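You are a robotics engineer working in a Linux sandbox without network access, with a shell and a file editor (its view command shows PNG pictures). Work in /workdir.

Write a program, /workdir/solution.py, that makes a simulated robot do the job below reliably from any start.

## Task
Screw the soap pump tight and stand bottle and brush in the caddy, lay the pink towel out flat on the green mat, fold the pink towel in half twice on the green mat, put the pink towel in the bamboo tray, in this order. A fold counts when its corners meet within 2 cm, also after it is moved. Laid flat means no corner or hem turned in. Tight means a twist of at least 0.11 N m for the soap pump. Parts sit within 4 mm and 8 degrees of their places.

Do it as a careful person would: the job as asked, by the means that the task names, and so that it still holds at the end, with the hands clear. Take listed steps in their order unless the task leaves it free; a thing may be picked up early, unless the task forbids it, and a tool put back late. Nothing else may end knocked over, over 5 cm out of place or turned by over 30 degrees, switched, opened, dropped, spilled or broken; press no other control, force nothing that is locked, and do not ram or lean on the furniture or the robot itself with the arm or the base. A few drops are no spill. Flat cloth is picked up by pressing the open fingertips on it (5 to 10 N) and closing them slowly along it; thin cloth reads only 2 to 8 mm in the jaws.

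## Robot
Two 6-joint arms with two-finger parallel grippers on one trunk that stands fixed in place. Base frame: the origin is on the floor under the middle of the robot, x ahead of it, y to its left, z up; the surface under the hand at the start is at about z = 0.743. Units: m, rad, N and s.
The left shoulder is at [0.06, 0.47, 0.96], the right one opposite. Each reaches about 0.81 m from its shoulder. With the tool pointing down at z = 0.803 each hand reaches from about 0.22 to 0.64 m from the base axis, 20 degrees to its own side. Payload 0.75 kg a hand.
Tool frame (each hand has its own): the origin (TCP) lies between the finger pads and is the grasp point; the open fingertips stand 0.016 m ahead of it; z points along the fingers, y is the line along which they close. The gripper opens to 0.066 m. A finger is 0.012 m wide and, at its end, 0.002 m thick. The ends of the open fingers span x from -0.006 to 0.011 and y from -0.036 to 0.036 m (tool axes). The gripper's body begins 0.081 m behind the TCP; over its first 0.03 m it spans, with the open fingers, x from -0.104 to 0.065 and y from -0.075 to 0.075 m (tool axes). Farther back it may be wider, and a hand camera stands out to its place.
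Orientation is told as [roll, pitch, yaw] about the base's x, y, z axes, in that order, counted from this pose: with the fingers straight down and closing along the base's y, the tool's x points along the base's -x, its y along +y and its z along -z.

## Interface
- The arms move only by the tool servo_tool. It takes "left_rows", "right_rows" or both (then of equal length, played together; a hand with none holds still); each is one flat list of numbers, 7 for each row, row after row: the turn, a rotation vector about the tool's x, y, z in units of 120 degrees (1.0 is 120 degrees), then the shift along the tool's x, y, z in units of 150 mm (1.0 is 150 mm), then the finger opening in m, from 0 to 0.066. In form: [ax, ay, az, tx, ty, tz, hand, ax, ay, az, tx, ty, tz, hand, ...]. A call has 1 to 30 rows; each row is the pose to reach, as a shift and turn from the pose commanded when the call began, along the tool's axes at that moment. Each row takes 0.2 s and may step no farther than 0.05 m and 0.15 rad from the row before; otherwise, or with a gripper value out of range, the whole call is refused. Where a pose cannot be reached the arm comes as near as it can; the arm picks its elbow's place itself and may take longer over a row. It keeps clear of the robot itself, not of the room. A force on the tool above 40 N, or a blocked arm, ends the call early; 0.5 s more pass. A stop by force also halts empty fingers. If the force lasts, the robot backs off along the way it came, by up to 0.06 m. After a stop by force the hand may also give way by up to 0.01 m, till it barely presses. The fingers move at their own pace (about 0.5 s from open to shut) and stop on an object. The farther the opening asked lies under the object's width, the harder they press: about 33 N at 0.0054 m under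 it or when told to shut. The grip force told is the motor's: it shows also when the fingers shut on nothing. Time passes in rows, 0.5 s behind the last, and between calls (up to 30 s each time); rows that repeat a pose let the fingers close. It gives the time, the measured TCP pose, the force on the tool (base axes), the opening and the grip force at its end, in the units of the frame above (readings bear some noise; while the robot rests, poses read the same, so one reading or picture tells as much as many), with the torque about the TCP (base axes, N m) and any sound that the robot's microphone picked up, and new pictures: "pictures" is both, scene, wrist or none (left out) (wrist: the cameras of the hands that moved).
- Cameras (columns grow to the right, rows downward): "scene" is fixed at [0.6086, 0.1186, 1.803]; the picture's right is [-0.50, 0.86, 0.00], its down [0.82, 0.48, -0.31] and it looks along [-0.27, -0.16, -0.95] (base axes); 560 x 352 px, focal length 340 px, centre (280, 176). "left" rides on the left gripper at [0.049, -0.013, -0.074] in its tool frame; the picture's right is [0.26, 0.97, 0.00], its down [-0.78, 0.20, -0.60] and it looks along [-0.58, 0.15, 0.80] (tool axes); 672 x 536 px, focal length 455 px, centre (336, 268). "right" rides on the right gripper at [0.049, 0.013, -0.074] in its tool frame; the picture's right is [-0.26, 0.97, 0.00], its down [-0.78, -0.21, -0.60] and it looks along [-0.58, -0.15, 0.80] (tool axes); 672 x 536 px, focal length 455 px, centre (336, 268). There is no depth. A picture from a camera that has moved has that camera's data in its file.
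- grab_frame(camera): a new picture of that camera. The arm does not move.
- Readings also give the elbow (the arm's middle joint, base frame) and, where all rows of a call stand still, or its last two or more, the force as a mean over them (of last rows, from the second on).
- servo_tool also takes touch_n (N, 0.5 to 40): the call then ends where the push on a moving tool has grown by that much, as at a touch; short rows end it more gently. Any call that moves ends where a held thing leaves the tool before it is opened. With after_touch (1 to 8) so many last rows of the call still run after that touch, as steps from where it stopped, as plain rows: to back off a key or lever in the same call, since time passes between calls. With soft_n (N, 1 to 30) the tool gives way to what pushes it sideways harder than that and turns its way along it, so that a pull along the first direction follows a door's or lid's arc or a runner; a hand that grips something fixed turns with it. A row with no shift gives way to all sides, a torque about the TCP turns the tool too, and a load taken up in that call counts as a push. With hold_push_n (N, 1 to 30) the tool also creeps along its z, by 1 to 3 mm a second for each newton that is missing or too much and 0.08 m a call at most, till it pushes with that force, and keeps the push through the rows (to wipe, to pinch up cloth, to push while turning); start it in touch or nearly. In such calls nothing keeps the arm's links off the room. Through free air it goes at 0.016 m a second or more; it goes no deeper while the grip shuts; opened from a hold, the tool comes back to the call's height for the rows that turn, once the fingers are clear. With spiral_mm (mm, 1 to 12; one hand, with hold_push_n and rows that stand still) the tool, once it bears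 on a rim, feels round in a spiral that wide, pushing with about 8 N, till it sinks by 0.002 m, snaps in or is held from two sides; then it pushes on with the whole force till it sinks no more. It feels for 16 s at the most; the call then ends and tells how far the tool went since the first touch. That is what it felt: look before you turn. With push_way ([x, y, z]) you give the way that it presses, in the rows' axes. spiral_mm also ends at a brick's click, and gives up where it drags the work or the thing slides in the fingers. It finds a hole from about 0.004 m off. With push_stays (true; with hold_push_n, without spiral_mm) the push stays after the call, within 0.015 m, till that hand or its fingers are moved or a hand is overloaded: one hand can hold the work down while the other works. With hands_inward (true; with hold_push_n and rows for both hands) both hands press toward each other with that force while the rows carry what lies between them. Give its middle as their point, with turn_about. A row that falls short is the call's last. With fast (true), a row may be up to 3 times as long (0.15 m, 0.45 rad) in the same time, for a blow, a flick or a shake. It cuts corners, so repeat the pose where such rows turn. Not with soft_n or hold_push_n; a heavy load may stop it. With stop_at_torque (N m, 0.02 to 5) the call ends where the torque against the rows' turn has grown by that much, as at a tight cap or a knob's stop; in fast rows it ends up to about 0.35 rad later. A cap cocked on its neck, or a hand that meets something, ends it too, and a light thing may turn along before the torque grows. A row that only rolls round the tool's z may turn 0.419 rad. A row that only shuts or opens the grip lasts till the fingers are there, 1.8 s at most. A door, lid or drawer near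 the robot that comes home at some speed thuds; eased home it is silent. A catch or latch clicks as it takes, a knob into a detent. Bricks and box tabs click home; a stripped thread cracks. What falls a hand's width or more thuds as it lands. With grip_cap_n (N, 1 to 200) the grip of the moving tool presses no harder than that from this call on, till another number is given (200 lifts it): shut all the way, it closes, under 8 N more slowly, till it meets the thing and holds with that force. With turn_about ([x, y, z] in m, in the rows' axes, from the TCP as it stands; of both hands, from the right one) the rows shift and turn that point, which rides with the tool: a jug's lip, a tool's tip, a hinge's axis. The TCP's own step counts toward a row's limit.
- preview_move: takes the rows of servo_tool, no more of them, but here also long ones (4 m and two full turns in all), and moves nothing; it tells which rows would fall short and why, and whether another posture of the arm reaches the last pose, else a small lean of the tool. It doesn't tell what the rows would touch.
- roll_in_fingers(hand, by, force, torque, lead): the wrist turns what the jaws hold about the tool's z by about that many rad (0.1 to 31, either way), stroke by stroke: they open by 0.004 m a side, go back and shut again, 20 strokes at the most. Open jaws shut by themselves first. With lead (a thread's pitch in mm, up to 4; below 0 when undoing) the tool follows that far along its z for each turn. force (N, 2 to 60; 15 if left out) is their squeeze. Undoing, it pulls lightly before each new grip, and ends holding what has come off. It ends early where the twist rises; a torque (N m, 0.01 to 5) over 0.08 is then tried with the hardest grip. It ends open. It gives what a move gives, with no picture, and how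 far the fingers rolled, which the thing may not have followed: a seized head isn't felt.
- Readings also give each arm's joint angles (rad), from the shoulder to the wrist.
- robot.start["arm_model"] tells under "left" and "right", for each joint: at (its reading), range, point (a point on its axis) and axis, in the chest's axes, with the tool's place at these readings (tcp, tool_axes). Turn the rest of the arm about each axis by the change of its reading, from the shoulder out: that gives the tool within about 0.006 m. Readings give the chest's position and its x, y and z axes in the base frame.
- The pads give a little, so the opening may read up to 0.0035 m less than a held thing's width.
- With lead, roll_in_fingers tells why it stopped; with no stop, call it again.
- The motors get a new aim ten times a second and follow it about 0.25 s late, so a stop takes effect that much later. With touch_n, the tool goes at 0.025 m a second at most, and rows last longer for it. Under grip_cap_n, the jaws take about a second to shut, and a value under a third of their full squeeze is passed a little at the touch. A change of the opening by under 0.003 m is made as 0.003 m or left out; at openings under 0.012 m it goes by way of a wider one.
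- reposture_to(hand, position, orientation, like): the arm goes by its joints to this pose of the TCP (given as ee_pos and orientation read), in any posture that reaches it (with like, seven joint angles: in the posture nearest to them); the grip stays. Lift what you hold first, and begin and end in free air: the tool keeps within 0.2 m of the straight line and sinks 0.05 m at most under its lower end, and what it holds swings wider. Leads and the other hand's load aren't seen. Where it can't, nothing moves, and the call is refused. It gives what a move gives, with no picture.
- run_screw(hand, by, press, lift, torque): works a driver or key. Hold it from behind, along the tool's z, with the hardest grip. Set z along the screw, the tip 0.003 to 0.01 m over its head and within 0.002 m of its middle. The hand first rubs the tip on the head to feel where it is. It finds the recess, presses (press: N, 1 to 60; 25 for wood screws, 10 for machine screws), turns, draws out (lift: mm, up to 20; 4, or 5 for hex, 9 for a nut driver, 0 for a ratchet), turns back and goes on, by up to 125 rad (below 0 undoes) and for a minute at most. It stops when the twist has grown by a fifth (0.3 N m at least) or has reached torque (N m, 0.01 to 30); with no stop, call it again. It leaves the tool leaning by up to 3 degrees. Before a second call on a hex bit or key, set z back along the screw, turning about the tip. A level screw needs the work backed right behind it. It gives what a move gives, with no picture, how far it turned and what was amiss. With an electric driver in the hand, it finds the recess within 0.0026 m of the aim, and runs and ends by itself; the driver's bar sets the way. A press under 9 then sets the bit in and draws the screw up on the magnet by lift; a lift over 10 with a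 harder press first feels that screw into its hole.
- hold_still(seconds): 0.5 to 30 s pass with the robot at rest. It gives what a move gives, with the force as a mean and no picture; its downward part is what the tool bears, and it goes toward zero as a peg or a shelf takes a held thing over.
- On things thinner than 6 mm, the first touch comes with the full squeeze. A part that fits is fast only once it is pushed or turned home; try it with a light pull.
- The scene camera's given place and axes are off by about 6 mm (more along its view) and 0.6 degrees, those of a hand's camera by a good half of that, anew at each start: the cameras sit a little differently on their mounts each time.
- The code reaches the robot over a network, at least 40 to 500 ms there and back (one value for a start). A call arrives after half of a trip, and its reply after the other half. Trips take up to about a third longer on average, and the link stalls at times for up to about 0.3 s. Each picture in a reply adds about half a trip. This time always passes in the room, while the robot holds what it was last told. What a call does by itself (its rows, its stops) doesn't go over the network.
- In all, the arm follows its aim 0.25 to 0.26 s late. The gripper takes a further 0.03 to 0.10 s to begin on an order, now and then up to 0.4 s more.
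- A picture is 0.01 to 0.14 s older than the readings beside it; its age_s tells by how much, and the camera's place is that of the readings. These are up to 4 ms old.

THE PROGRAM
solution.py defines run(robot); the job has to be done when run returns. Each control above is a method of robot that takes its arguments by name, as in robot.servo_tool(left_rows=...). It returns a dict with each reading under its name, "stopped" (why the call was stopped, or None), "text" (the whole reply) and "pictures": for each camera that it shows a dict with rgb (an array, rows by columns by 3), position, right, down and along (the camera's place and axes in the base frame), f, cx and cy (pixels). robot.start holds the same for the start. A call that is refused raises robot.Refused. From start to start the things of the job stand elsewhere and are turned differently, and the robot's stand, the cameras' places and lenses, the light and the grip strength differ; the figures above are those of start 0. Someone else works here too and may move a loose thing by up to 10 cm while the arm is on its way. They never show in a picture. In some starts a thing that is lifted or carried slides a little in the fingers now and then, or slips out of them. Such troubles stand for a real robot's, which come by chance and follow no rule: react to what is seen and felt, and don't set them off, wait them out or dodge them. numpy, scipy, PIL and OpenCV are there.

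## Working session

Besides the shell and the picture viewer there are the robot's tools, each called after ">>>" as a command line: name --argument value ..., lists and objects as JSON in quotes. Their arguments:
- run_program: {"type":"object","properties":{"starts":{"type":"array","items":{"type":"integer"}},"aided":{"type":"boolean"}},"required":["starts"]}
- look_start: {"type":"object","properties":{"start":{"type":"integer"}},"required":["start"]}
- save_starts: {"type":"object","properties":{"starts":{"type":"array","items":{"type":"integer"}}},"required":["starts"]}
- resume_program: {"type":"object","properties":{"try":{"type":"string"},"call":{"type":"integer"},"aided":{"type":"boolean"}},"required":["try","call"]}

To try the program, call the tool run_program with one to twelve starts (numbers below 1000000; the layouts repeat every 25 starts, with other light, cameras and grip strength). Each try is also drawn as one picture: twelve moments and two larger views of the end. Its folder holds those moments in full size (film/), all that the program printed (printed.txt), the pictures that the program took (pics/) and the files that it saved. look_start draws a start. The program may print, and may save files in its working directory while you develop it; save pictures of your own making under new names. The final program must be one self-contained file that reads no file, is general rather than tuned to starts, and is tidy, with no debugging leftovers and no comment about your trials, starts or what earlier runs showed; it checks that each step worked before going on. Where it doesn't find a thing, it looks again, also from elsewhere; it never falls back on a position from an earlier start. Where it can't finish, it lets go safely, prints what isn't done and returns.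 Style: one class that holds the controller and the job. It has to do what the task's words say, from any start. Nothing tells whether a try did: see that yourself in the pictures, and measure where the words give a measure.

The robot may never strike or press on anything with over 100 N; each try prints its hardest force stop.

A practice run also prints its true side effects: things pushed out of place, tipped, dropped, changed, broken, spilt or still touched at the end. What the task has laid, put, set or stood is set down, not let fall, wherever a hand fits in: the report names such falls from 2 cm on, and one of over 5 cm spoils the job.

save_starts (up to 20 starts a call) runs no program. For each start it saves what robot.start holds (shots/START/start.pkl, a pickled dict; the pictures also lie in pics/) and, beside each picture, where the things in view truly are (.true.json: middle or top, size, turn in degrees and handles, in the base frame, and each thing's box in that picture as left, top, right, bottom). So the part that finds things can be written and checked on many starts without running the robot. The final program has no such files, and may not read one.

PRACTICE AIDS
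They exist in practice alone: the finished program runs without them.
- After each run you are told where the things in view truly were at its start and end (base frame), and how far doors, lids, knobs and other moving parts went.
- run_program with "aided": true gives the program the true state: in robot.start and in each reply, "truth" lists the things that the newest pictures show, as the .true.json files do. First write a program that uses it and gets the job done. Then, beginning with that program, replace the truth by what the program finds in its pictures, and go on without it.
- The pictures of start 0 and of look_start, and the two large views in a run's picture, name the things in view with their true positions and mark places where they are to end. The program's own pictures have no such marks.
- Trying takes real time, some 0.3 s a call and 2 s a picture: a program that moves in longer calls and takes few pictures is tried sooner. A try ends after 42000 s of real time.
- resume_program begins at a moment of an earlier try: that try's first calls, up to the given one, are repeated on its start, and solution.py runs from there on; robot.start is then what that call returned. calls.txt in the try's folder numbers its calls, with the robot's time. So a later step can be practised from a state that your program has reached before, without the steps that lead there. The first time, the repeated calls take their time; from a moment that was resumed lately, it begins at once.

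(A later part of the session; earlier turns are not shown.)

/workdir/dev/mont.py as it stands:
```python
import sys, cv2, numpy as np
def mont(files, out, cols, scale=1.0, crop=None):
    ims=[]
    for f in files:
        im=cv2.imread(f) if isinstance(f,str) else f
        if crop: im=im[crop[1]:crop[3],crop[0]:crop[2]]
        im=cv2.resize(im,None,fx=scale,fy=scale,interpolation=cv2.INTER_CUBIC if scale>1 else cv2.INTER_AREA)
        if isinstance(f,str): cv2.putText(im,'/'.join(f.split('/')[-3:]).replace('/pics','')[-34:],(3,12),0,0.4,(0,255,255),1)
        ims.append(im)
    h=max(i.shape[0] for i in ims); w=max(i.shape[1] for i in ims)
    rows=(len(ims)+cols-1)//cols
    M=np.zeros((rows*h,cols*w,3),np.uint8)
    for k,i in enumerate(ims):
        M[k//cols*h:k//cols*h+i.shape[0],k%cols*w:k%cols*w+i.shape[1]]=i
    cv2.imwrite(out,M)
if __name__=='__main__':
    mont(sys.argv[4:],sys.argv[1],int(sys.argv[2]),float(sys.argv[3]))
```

>>> run_program --starts '[0,1,2,9,11,36]' --aided true

```text
start 0: the program ran to its end; ended at 159 s after 84 calls; force stops 0; side effects: none; picture: runs/015_start0/film.png
truly, at the start (base frame, m): stone caddy middle [0.323, 0.336, 0.757], turned -95.0 degrees; soap bottle middle [0.481, 0.389, 0.794], turned 145.0 degrees; nail brush middle [0.439, 0.316, 0.773], turned -94.0 degrees; soap pump middle [0.336, 0.429, 0.753], turned 58.0 degrees; pink towel middle [0.608, -0.288, 0.766], its own corners [[0.627, -0.371, 0.743], [0.671, -0.278, 0.743], [0.59, -0.146, 0.743], [0.65, -0.344, 0.805]], 20% lying open; green mat top [0.38, -0.005, 0.743], turned -90.0 degrees; towel tray top [0.37, -0.395, 0.746], turned -90.0 degrees; bamboo tray middle [0.37, -0.395, 0.751], turned -90.0 degrees
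truly, at the end (base frame, m): stone caddy middle [0.323, 0.336, 0.757], turned -95.0 degrees; soap bottle middle [0.334, 0.02, 0.797], turned 87.0 degrees; nail brush middle [0.439, 0.316, 0.773], turned -94.0 degrees; soap pump middle [0.395, 0.172, 0.757], turned 3.0 degrees; pink towel middle [0.608, -0.288, 0.766], its own corners [[0.627, -0.371, 0.743], [0.671, -0.278, 0.743], [0.59, -0.146, 0.743], [0.65, -0.344, 0.805]], 20% lying open; green mat top [0.38, -0.005, 0.743], turned -90.0 degrees; towel tray top [0.37, -0.395, 0.746], turned -90.0 degrees; bamboo tray middle [0.37, -0.395, 0.751], turned -90.0 degrees
[159.0 r 582] FAIL the left hand cannot reach [0.406 0.152 0.796]

start 1: the program ran to its end; ended at 141 s after 134 calls; force stops 0; side effects: none; picture: runs/015_start1/film.png
truly, at the start (base frame, m): stone caddy middle [0.296, 0.326, 0.757], turned -91.0 degrees; soap bottle middle [0.643, 0.304, 0.794], turned 84.0 degrees; nail brush middle [0.384, 0.435, 0.773], turned -124.0 degrees; soap pump middle [0.527, 0.312, 0.753], turned -164.0 degrees; pink towel middle [0.669, -0.269, 0.766], its own corners [[0.662, -0.347, 0.743], [0.741, -0.283, 0.743], [0.706, -0.124, 0.743], [0.702, -0.325, 0.813]], 20% lying open; green mat top [0.38, -0.005, 0.743], turned -90.0 degrees; towel tray top [0.37, -0.395, 0.746], turned -90.0 degrees; bamboo tray middle [0.37, -0.395, 0.751], turned -90.0 degrees
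truly, at the end (base frame, m): stone caddy middle [0.296, 0.326, 0.757], turned -91.0 degrees; soap bottle middle [0.643, 0.304, 0.794], turned 84.0 degrees; nail brush middle [0.384, 0.435, 0.773], turned -124.0 degrees; soap pump middle [0.527, 0.312, 0.753], turned -164.0 degrees; pink towel middle [0.669, -0.269, 0.766], its own corners [[0.662, -0.347, 0.743], [0.741, -0.283, 0.743], [0.706, -0.124, 0.743], [0.702, -0.325, 0.813]], 20% lying open; green mat top [0.38, -0.005, 0.743], turned -90.0 degrees; towel tray top [0.37, -0.395, 0.746], turned -90.0 degrees; bamboo tray middle [0.37, -0.395, 0.751], turned -90.0 degrees
[141.1 r 480] FAIL the soap bottle could not be picked up

start 2: the program ran to its end; ended at 115 s after 70 calls; force stops 0; side effects: none; picture: runs/015_start2/film.png
truly, at the start (base frame, m): stone caddy middle [0.318, 0.327, 0.757], turned -92.0 degrees; soap bottle middle [0.471, 0.311, 0.794], turned -99.0 degrees; nail brush middle [0.373, 0.416, 0.773], turned 129.0 degrees; soap pump middle [0.564, 0.314, 0.753], turned -39.0 degrees; pink towel middle [0.623, -0.268, 0.765], its own corners [[0.632, -0.345, 0.743], [0.689, -0.262, 0.743], [0.626, -0.123, 0.743], [0.663, -0.326, 0.806]], 21% lying open; green mat top [0.38, -0.005, 0.743], turned -90.0 degrees; towel tray top [0.37, -0.395, 0.746], turned -90.0 degrees; bamboo tray middle [0.37, -0.395, 0.751], turned -90.0 degrees
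truly, at the end (base frame, m): stone caddy middle [0.318, 0.327, 0.757], turned -92.0 degrees; soap bottle middle [0.329, 0.018, 0.797], turned -138.0 degrees; nail brush middle [0.373, 0.416, 0.773], turned 129.0 degrees; soap pump middle [0.388, 0.174, 0.756], turned 7.0 degrees; pink towel middle [0.623, -0.268, 0.765], its own corners [[0.632, -0.345, 0.743], [0.689, -0.262, 0.743], [0.626, -0.123, 0.743], [0.663, -0.326, 0.806]], 21% lying open; green mat top [0.38, -0.005, 0.743], turned -90.0 degrees; towel tray top [0.37, -0.395, 0.746], turned -90.0 degrees; bamboo tray middle [0.37, -0.395, 0.751], turned -90.0 degrees
[115.2 r 395] FAIL the soap pump could not be picked up

start 9: the program ran to its end; ended at 112 s after 62 calls; force stops 0; side effects: none; picture: runs/015_start9/film.png
truly, at the start (base frame, m): stone caddy middle [0.294, 0.362, 0.757], turned -110.0 degrees; soap bottle middle [0.428, 0.371, 0.794], turned -100.0 degrees; nail brush middle [0.642, 0.382, 0.773], turned -155.0 degrees; soap pump middle [0.524, 0.304, 0.753], turned 122.0 degrees; pink towel middle [0.593, -0.274, 0.765], its own corners [[0.622, -0.346, 0.743], [0.662, -0.252, 0.743], [0.585, -0.125, 0.743], [0.643, -0.32, 0.799]], 21% lying open; green mat top [0.38, -0.005, 0.743], turned -90.0 degrees; towel tray top [0.37, -0.395, 0.746], turned -90.0 degrees; bamboo tray middle [0.37, -0.395, 0.751], turned -90.0 degrees
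truly, at the end (base frame, m): stone caddy middle [0.294, 0.362, 0.757], turned -110.0 degrees; soap bottle middle [0.333, 0.02, 0.797], turned -143.0 degrees; nail brush middle [0.642, 0.382, 0.773], turned -155.0 degrees; soap pump middle [0.393, 0.173, 0.756], turned 7.0 degrees; pink towel middle [0.593, -0.274, 0.765], its own corners [[0.622, -0.346, 0.743], [0.662, -0.252, 0.743], [0.585, -0.125, 0.743], [0.643, -0.32, 0.799]], 21% lying open; green mat top [0.38, -0.005, 0.743], turned -90.0 degrees; towel tray top [0.37, -0.395, 0.746], turned -90.0 degrees; bamboo tray middle [0.37, -0.395, 0.751], turned -90.0 degrees
[111.9 r 390] FAIL the left hand cannot reach [0.404 0.152 0.796]

start 11: the program ran to its end; ended at 230 s after 114 calls; force stops 0; side effects: none; picture: runs/015_start11/film.png
truly, at the start (base frame, m): stone caddy middle [0.281, 0.33, 0.757], turned -104.0 degrees; soap bottle middle [0.437, 0.315, 0.794], turned 53.0 degrees; nail brush middle [0.52, 0.417, 0.773], turned 18.0 degrees; soap pump middle [0.413, 0.43, 0.761], turned -62.0 degrees; pink towel middle [0.642, -0.252, 0.767], its own corners [[0.628, -0.326, 0.743], [0.708, -0.266, 0.743], [0.676, -0.115, 0.743], [0.691, -0.308, 0.796]], 19% lying open; green mat top [0.38, -0.005, 0.743], turned -90.0 degrees; towel tray top [0.37, -0.395, 0.746], turned -90.0 degrees
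truly, at the end (base frame, m): stone caddy middle [0.281, 0.33, 0.757], turned -104.0 degrees; soap bottle middle [0.334, 0.018, 0.797], turned 19.0 degrees; nail brush middle [0.52, 0.417, 0.773], turned 18.0 degrees; soap pump middle [0.334, 0.023, 0.866], turned -174.0 degrees; pink towel middle [0.642, -0.252, 0.767], its own corners [[0.628, -0.326, 0.743], [0.708, -0.266, 0.743], [0.676, -0.115, 0.743], [0.691, -0.308, 0.796]], 19% lying open; green mat top [0.38, -0.005, 0.743], turned -90.0 degrees; towel tray top [0.37, -0.395, 0.746], turned -90.0 degrees; bamboo tray middle [0.37, -0.395, 0.751], turned -90.0 degrees
[229.6 r1171] FAIL the soap bottle was not found

start 36: the program ran to its end; ended at 174 s after 104 calls; force stops 0; side effects: gs bottle is still touched; picture: runs/015_start36/film.png
truly, at the start (base frame, m): stone caddy middle [0.281, 0.33, 0.757], turned -104.0 degrees; soap bottle middle [0.437, 0.315, 0.794], turned 53.0 degrees; nail brush middle [0.52, 0.417, 0.773], turned 18.0 degrees; soap pump middle [0.413, 0.43, 0.761], turned -62.0 degrees; pink towel middle [0.642, -0.253, 0.767], its own corners [[0.628, -0.326, 0.743], [0.708, -0.266, 0.743], [0.676, -0.116, 0.743], [0.691, -0.308, 0.796]], 19% lying open; green mat top [0.38, -0.005, 0.743], turned -90.0 degrees; towel tray top [0.37, -0.395, 0.746], turned -90.0 degrees
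truly, at the end (base frame, m): stone caddy middle [0.281, 0.33, 0.757], turned -104.0 degrees; soap bottle middle [0.307, 0.326, 0.858], turned 46.0 degrees; nail brush middle [0.52, 0.417, 0.773], turned 18.0 degrees; soap pump middle [0.261, 0.052, 0.764], turned 162.0 degrees; pink towel middle [0.642, -0.253, 0.767], its own corners [[0.628, -0.326, 0.743], [0.708, -0.266, 0.743], [0.676, -0.116, 0.743], [0.691, -0.308, 0.796]], 19% lying open; green mat top [0.38, -0.005, 0.743], turned -90.0 degrees; bamboo tray middle [0.37, -0.395, 0.751], turned -90.0 degrees; teal t-shirt middle [0.437, 0.72, 0.742], its own corners (two of the hem, then the upper outer ends) [[0.205, 0.553, 0.742], [0.205, 0.886, 0.742], [0.551, 0.972, 0.743], [0.551, 0.467, 0.743]], the middle of its top edge [0.639, 0.72, 0.742], 100% lying open
[173.4 r 799] FAIL the caddy is not where it was
```

```bash
cd /workdir/runs; for s in 11 36; do echo == $s; cut -c1-330 015_start$s/log.txt | head -60; done; for s in 1; do echo == $s; cut -c1-250 015_start$s/log.txt | head -10; done;  for s in 0 2; do echo == $s; cut -c1-250 015_start$s/log.txt | tail -12; done
```

```text
== 11
[ 30.5] mat [ 0.3776 -0.0059  0.0016]
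[ 30.5]   see caddy [277.3, 329.5, 740.0] tilt 0 err [-3.7, -0.5, -0.0]  
[ 30.5]   see soap bottle [436.0, 314.8, 740.0] tilt 0 err [-1.0, -0.2, 0.0]  
[ 30.5]   see brush [516.4, 417.3, 740.0] tilt 0 err [-3.6, 0.3, -0.0]  
[ 30.5]   see soap pump [414.0, 432.9, 740.0] tilt 0 err [5.7, 0.2, 0.5]  
[ 34.2]   see soap bottle [435.5, 315.1, 740.0] tilt 0 err [-1.5, 0.1, 0.0]  
[ 36.8]   see soap bottle [435.2, 314.1, 740.2] tilt 0 err [-1.8, -0.9, 0.2]  
[ 37.9]   see soap bottle [436.9, 314.3, 739.7] tilt 0 err [-0.1, -0.7, -0.3]  
[ 42.5]   see soap bottle [435.8, 313.8, 739.8] tilt 0 err [-1.2, -1.1, -0.2] q 0.72 
[ 46.2] grip soap bottle 47.5 [ 2.8 -0.9 59. ]
[ 56.2]   true ('ottle', [333, 20, 797], 19.0, 0) F [-0.4, 2.1, -6.0] T [-0.2, -0.19, 0.01]
[ 60.9]   see soap pump [416.9, 431.8, 740.0] tilt 0 err [-0.9, -0.8, 0.5]  
[ 64.8]   see soap pump [416.3, 432.7, 740.3] tilt 0 err [-1.2, -0.4, 0.8]  
[ 66.3]   see soap pump [416.0, 432.6, 740.2] tilt 0 err [-1.9, 0.0, 0.7]  
[ 70.6]   see soap pump [416.5, 432.5, 740.7] tilt 0 err [-1.4, -0.1, 1.2] q 0.99 
[ 76.3] grip soap pump 31.6 [ 0.3  1.  18.9]
[ 82.1]   see soap bottle [330.2, 15.5, 745.6] tilt 0 err [-3.1, -4.5, 2.6] q 0.57 moved [-1.3, -3.4, 0.3]
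[ 83.8]   see soap bottle [331.3, 16.8, 745.5] tilt 0 err [-2.0, -3.2, 2.5] q 0.54 moved [-0.2, -2.1, 0.2]
[ 94.0]   see soap pump [331.2, 19.3, 882.8] tilt 0 err [-1.7, 0.1, 4.3] q 0.97 moved [-0.9, 0.3, -0.0]
[ 94.0]   see soap bottle [334.1, 20.0, 745.5] tilt 0 err [-0.2, -0.9, 2.5] q 0.83 moved [2.6, 1.1, 0.2]
[ 95.0]   see soap pump [330.5, 20.5, 864.8] tilt 0 err [-2.2, 0.3, 4.3] q 0.99 moved [-0.6, 0.2, -0.2]
[ 95.0]   see soap bottle [334.0, 20.7, 745.6] tilt 0 err [-0.3, -0.3, 2.6] q 0.77 moved [-0.1, 0.6, 0.1]
[ 96.1]   true (' pump', [329, 25, 873], -119.0, 0) ('ottle', [334, 21, 797], 19.0, 0) F [1.1, -3.4, 5.5] T [0.26, 0.07, 0.0]
[ 98.1] left 6 at [335.2  19.8 871.6] err [ 1.5 -0.8 10.1] F [1.6, -3.0, 0.2] w 31.6 stopped in row 6 (left hand): the force on the tool changed by as much as was asked (hand on the other arm); the commanded pose now lies on the row's line, as far along as the tool got
[ 98.1] sunk 0.9
[ 98.1]   true (' pump', [332, 23, 870], -119.0, 1) ('ottle', [335, 21, 797], 18.0, 0) F [1.6, -3.0, 0.2] T [-0.34, -0.14, -0.02]
[115.7] spiral 9.4 time_s: 115.7
left_ee_pos: [0.3387, 0.0166, 0.8618]
left_orientation: [-0.042, 0.0, -0.52]
left_contact_force: [-1.0, 14.9, 6.8]
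left_mean force: [0.24, 4.25, 11.11]
left_ft_torque: [-1.64, 0.45, 0.04]
left_grip_width: 0.0316
left_gripper_force: 14.3
left_joint angles: [1.005, 0.71, 0.0, 1.154, 0.04
[115.7]   true (' pump', [332, 23, 866], -120.0, 1) ('ottle', [336, 20, 797], 19.0, 1) F [-1.0, 14.9, 6.8] T [-1.64, 0.45, 0.04]
[115.7] state on time 115.7
[155.2] time_s: 155.2
left_ee_pos: [0.3357, 0.0114, 0.8469]
left_orientation: [-0.038, -0.01, -1.581]
left_contact_force: [1.9, -2.4, 1.3]
left_mean force: [2.13, -3.7, 0.88]
left_ft_torque: [0.17, 0.08, -0.07]
left_grip_width: 0.0658
left_gripper_force: 0.0
left_joint angles: [1.016, 0.764, 0.0, 1.107, 0.038, 1.283, -0.578]
left_elbow: [0.192, 0.257, 1.1349]
right_ee_pos: [0.343, 0.0085, 0.7968]
right_orientation: [0.042, -
[155.2]   true (' pump', [332, 26, 866], -133.0, 1) ('ottle', [334, 21, 798], 19.0, 1) F [1.9, -2.4, 1.3] T [0.17, 0.08, -0.07]
[170.5] time_s: 170.5
left_ee_pos: [0.3325, 0.0104, 0.8472]
left_orientation: [-0.035, -0.04, -2.094]
left_contact_force: [1.9, -2.8, 0.4]
left_mean force: [2.52, -3.85, 0.89]
left_ft_torque: [0.2, 0.14, -0.04]
left_grip_width: 0.0517
left_gripper_force: 0.0
left_joint angles: [1.016, 0.763, 0.0, 1.11, 0.054, 1.283, -1.096]
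left_elbow: [0.1921, 0.2569, 1.1359]
== 36
[ 34.3] mat [ 0.377  -0.0064  0.002 ]
[ 34.3]   see caddy [276.5, 328.3, 740.0] tilt 0 err [-4.5, -1.7, 0.0]  
[ 34.3]   see soap bottle [431.4, 313.6, 740.0] tilt 0 err [-5.6, -1.4, -0.0]  
[ 34.3]   see brush [514.8, 415.1, 740.0] tilt 0 err [-5.2, -1.9, 0.0]  
[ 34.3]   see soap pump [413.1, 431.6, 740.0] tilt 0 err [-4.7, -1.1, 0.5]  
[ 38.7]   see soap bottle [435.1, 314.4, 740.0] tilt 0 err [-1.9, -0.6, -0.0]  
[ 41.7]   see soap bottle [435.1, 313.1, 740.2] tilt 0 err [-1.9, -1.9, 0.2]  
[ 43.2]   see soap bottle [434.1, 313.6, 740.4] tilt 0 err [-2.9, -1.4, 0.4]  
[ 48.5]   see soap bottle [434.5, 313.9, 741.2] tilt 0 err [-2.5, -1.0, 1.2] q 0.86 
[ 53.7] grip soap bottle 47.5 [ 1.7 -0.4 57.7]
[ 64.7]   true ('ottle', [333, 20, 797], 17.0, 0) F [-0.6, 0.9, -6.9] T [-0.2, -0.17, -0.02]
[ 69.9]   see soap pump [417.1, 430.8, 740.0] tilt 0 err [-0.7, -1.8, 0.5]  
[ 74.5]   see soap pump [416.3, 431.8, 740.2] tilt 0 err [-1.6, -0.7, 0.7]  
[ 76.3]   see soap pump [415.8, 431.6, 740.2] tilt 0 err [-2.0, -1.0, 0.7]  
[ 81.3]   see soap pump [415.9, 431.9, 740.2] tilt 0 err [-1.9, -0.7, 0.7] q 1.00 
[ 86.3] grip soap pump 31.5 [-0.3  1.  19.2]
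[ 92.6]   see soap bottle [334.9, 20.1, 747.7] tilt 1 err [1.7, 0.9, 4.7] q 0.59 moved [4.0, 3.1, 0.2]
[ 94.6]   see soap bottle [332.0, 18.3, 747.1] tilt 1 err [-1.2, -0.9, 4.1] q 0.58 moved [1.1, 1.3, -0.4]
[105.5]   see soap pump [330.0, 18.2, 885.8] tilt 0 err [-2.7, -0.1, 4.3] q 0.88 moved [-0.8, 0.1, 0.5]
[105.5]   see soap bottle [332.8, 18.7, 747.6] tilt 1 err [-2.5, -1.5, 4.6] q 0.82 moved [1.8, 1.7, 0.1]
[107.0]   see soap pump [329.5, 19.1, 866.4] tilt 0 err [-3.1, -1.2, 4.9] q 0.92 moved [-0.1, -0.1, 0.0]
[107.0]   see soap bottle [332.6, 18.2, 747.7] tilt 1 err [-2.6, -2.0, 4.7] q 0.82 moved [-0.2, -0.5, 0.1]
[112.3]   true (' pump', [329, 23, 876], -113.0, 1) ('ottle', [335, 22, 797], 17.0, 0) F [10.2, -14.6, -0.6] T [0.25, 0.15, -0.06]
[114.7] left 6 at [330.9  21.3 876.2] err [-1.   1.4 12.3] F [-6.3, 10.9, -2.2] w 31.2 stopped in row 4 (left hand): the force on the tool changed by as much as was asked (hand on the other arm); the commanded pose now lies on the row's line, as far along as the tool got
[114.7] sunk -1.3
[114.7]   true (' pump', [329, 24, 875], -113.0, 1) ('ottle', [335, 22, 797], 17.0, 0) F [-6.3, 10.9, -2.2] T [-0.21, -0.05, -0.01]
[131.6] spiral -0.2 time_s: 131.6
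left_ee_pos: [0.3231, 0.0146, 0.8737]
left_orientation: [0.005, -0.031, -0.538]
left_contact_force: [4.2, 4.0, 6.1]
left_mean force: [2.15, 3.58, 11.22]
left_ft_torque: [-0.77, 0.42, 0.13]
left_grip_width: 0.031
left_gripper_force: 14.4
left_joint angles: [1.054, 0.67, 0.0, 1.185, -0.0
[131.6]   true (' pump', [319, 18, 874], -112.0, 2) ('ottle', [334, 21, 797], 17.0, 1) F [4.2, 4.0, 6.1] T [-0.77, 0.42, 0.13]
[131.6] state on time 131.6
[133.4] roll 0.29 z [322.1  15.8 874.8] w 31.0 F [1.0, 0.2, -1.6] T [-0.12, -0.06, -0.01] stopped in row 3 (left hand): the torque grew by the amount asked; the commanded pose is now the measured one  
[133.4]   true (' pump', [321, 19, 874], -128.0, 2) ('ottle', [334, 21, 797], 18.0, 1) F [1.0, 0.2, -1.6] T [-0.12, -0.06, -0.01]
[144.0] right 19 at [ 425.8 -190.8  963.4] err [ 154.7  394.6 -114.9] F [-1.2, 2.0, -6.7] w 65.8 out of reach
[144.0]   true (' pump', [261, 52, 764], 162.0, 180) ('ottle', [335, 21, 797], 18.0, 0) F [2.2, -4.7, -3.9] T [0.01, -0.07, 0.04]
[149.1]   see caddy [278.6, 328.1, 739.8] tilt 0 err [-2.4, -1.9, -0.2]  
[151.9]   see soap bottle [332.9, 18.6, 743.1] tilt 0 err [-2.1, -2.4, 0.1]  
[155.2]   see soap bottle [333.2, 18.1, 743.2] tilt 0 err [-1.8, -2.9, 0.2]  
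[156.7]   see soap bottle [332.3, 19.3, 743.3] tilt 0 err [-2.7, -1.7, 0.3]  
[163.0]   see soap bottle [332.7, 18.6, 744.8] tilt 0 err [-2.3, -2.4, 1.8] q 0.84 
[168.4] grip soap bottle 47.5 [ 1.4  0.3 69.9]
[173.4]   see soap bottle [306.0, 323.6, 801.6] tilt 0 err [-0.8, -2.4, -2.4] q 0.77 moved [-0.4, -0.5, -1.4]
[173.4]   see caddy [279.0, 328.0, 739.8] tilt 0 err [-2.0, -2.0, -0.2] q 0.21 moved [0.4, -0.1, -0.1]
[173.4] FAIL the caddy is not where it was
== 1
[ 29.9] mat [ 0.3783 -0.0034  0.0046]
[ 29.9]   see caddy [292.9, 328.5, 740.0] tilt 0 err [-3.1, 2.5, -0.0]  
[ 29.9]   see soap bottle [641.7, 305.5, 740.0] tilt 0 err [-1.3, 1.5, -0.0]  
[ 29.9]   see brush [381.1, 437.7, 740.0] tilt 0 err [-2.9, 2.7, 0.0]  
[ 29.9]   see soap pump [545.7, 304.6, 759.5] tilt 103 err [-0.6, 1.7, 0.5]  
[ 34.3]   see soap bottle [641.0, 306.9, 740.0] tilt 0 err [-2.0, 2.9, -0.0]  
[ 37.3]   see soap bottle [641.1, 306.2, 740.5] tilt 0 err [-1.9, 2.2, 0.5]  
[ 38.4]   see soap bottle [640.5, 306.8, 740.9] tilt 0 err [-2.5, 2.8, 0.9]  
[ 42.0] left 12 at [637.8 306.3 832.4] err [-5.   0.2 31.1] F [-10.8, 2.5, -2.5] w 66.0 stopped in row 8 (left hand): the force on the tool changed by as much as was asked; the commanded pose now lies on the row's line, as far along as the tool got
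[ 48.4]   see soap bottle [642.1, 305.8, 740.0] tilt 0 err [-0.9, 1.8, 0.0]  
== 0
[ 83.0]   see soap pump [312.7, 419.6, 759.5] tilt 103 err [-3.6, -1.3, 0.5]  
[ 88.3]   see soap pump [323.5, 422.6, 739.8] tilt 0 err [-17.0, -9.6, 8.3]  
[ 98.2]   see soap pump [311.3, 419.3, 759.7] tilt 103 err [-5.0, -1.4, 0.7]  
[108.3]   see soap pump [312.7, 419.7, 759.9] tilt 103 err [-3.7, -0.9, 0.9]  
[110.5]   see soap pump [323.4, 422.6, 739.6] tilt 0 err [-18.0, -5.2, 8.1]  
[119.3]   see soap pump [310.7, 420.6, 759.7] tilt 103 err [-5.5, -0.4, 0.7]  
[127.9]   see soap pump [312.1, 420.3, 759.7] tilt 103 err [-4.2, -0.4, 0.7]  
[130.0]   see soap pump [311.8, 419.8, 759.7] tilt 103 err [-4.5, -0.9, 0.7]  
[135.5]   see soap pump [311.6, 420.4, 760.7] tilt 103 err [-4.7, -0.3, 1.7] q 0.92 
[142.3] grip soap pump 30.9 [11.8 -0.4  1.1]
[156.2]   see soap pump [373.5, 181.2, 762.5] tilt 103 err [-2.6, -0.7, -0.5]  
[159.0] FAIL the left hand cannot reach [0.406 0.152 0.796]
== 2
[ 46.0]   see soap bottle [471.8, 313.9, 739.8] tilt 0 err [0.7, 2.9, -0.2]  
[ 51.3]   see soap bottle [470.8, 314.0, 740.4] tilt 0 err [-0.2, 3.0, 0.4] q 0.70 
[ 56.9] grip soap bottle 47.6 [ 2.5  0.2 57.5]
[ 67.2]   true ('ottle', [329, 18, 797], -138.0, 0) F [0.5, -0.3, -6.1] T [-0.25, -0.13, -0.01]
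[ 72.1]   see soap pump [559.7, 338.3, 759.5] tilt 103 err [1.6, 3.8, 0.4]  
[ 77.2]   see soap pump [557.6, 338.7, 759.8] tilt 103 err [-0.5, 4.2, 0.8]  
[ 79.1]   see soap pump [557.4, 339.2, 760.0] tilt 103 err [-0.7, 4.6, 1.0]  
[ 84.5]   see soap pump [557.6, 339.0, 761.3] tilt 103 err [-0.2, 4.5, 2.3] q 0.94 
[ 93.8] grip soap pump 30.8 [14.9 -0.   2.8]
[109.0]   see soap pump [372.4, 184.5, 762.5] tilt 103 err [3.3, 0.5, 0.5]  
[115.2] left 7 at [405.1 155.2 792.6] err [ 18.5 -16.4  28.1] F [-11.5, 11.9, 1.1] w 50.0 stopped in row 1 (left hand): the force on the tool changed by as much as was asked; the commanded pose now lies on the row's line, as far along as the tool got
[115.2] FAIL the soap pump could not be picked up
```

```bash
cd /workdir/runs; sed -n '1,400p' 015_start11/calls.txt | grep -n -i 'spiral\|roll_in' | cut -c1-400; ls 015_start11/v 015_start11/film | tr '\n' ' '; python3 ../dev/mont.py ../dev/m1.png 3 0.62 015_start11/v/0{22,23,25,27,29,31}_*.png 015_start11/film/*0[5-7]*
```

```text
73:73 155.2 s roll_in_fingers
75:75 170.5 s roll_in_fingers
77:77 186.2 s roll_in_fingers
015_start11/film: 00_0s.png 01_15s.png 02_31s.png 03_37s.png 04_50s.png 05_71s.png 06_82s.png 07_98s.png 08_155s.png 09_186s.png 10_212s.png 11_230s.png  015_start11/v: 000_left.png 001_right.png 002_left.png 003_right.png 004_left.png 005_right.png 006_left.png 007_right.png 008_left.png 009_right.png 010_scene.png 011_scene.png 012_left.png 013_left.png 014_left.png 015_left.png 016_left.png 017_left.png 018_left.png 019_left.png 020_left.png 021_right.png 022_right.png 023_left.png 024_left.png 025_left.png 026_left.png 027_left.png 028_left.png 029_left.png 030_left.png 031_left.png 032_left.png 033_left.png 034_scene.png 035_left.png 036_left.png 037_left.png 038_left.png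 039_left.png 040_left.png 041_left.png 042_left.png 043_left.png 044_left.png 
```

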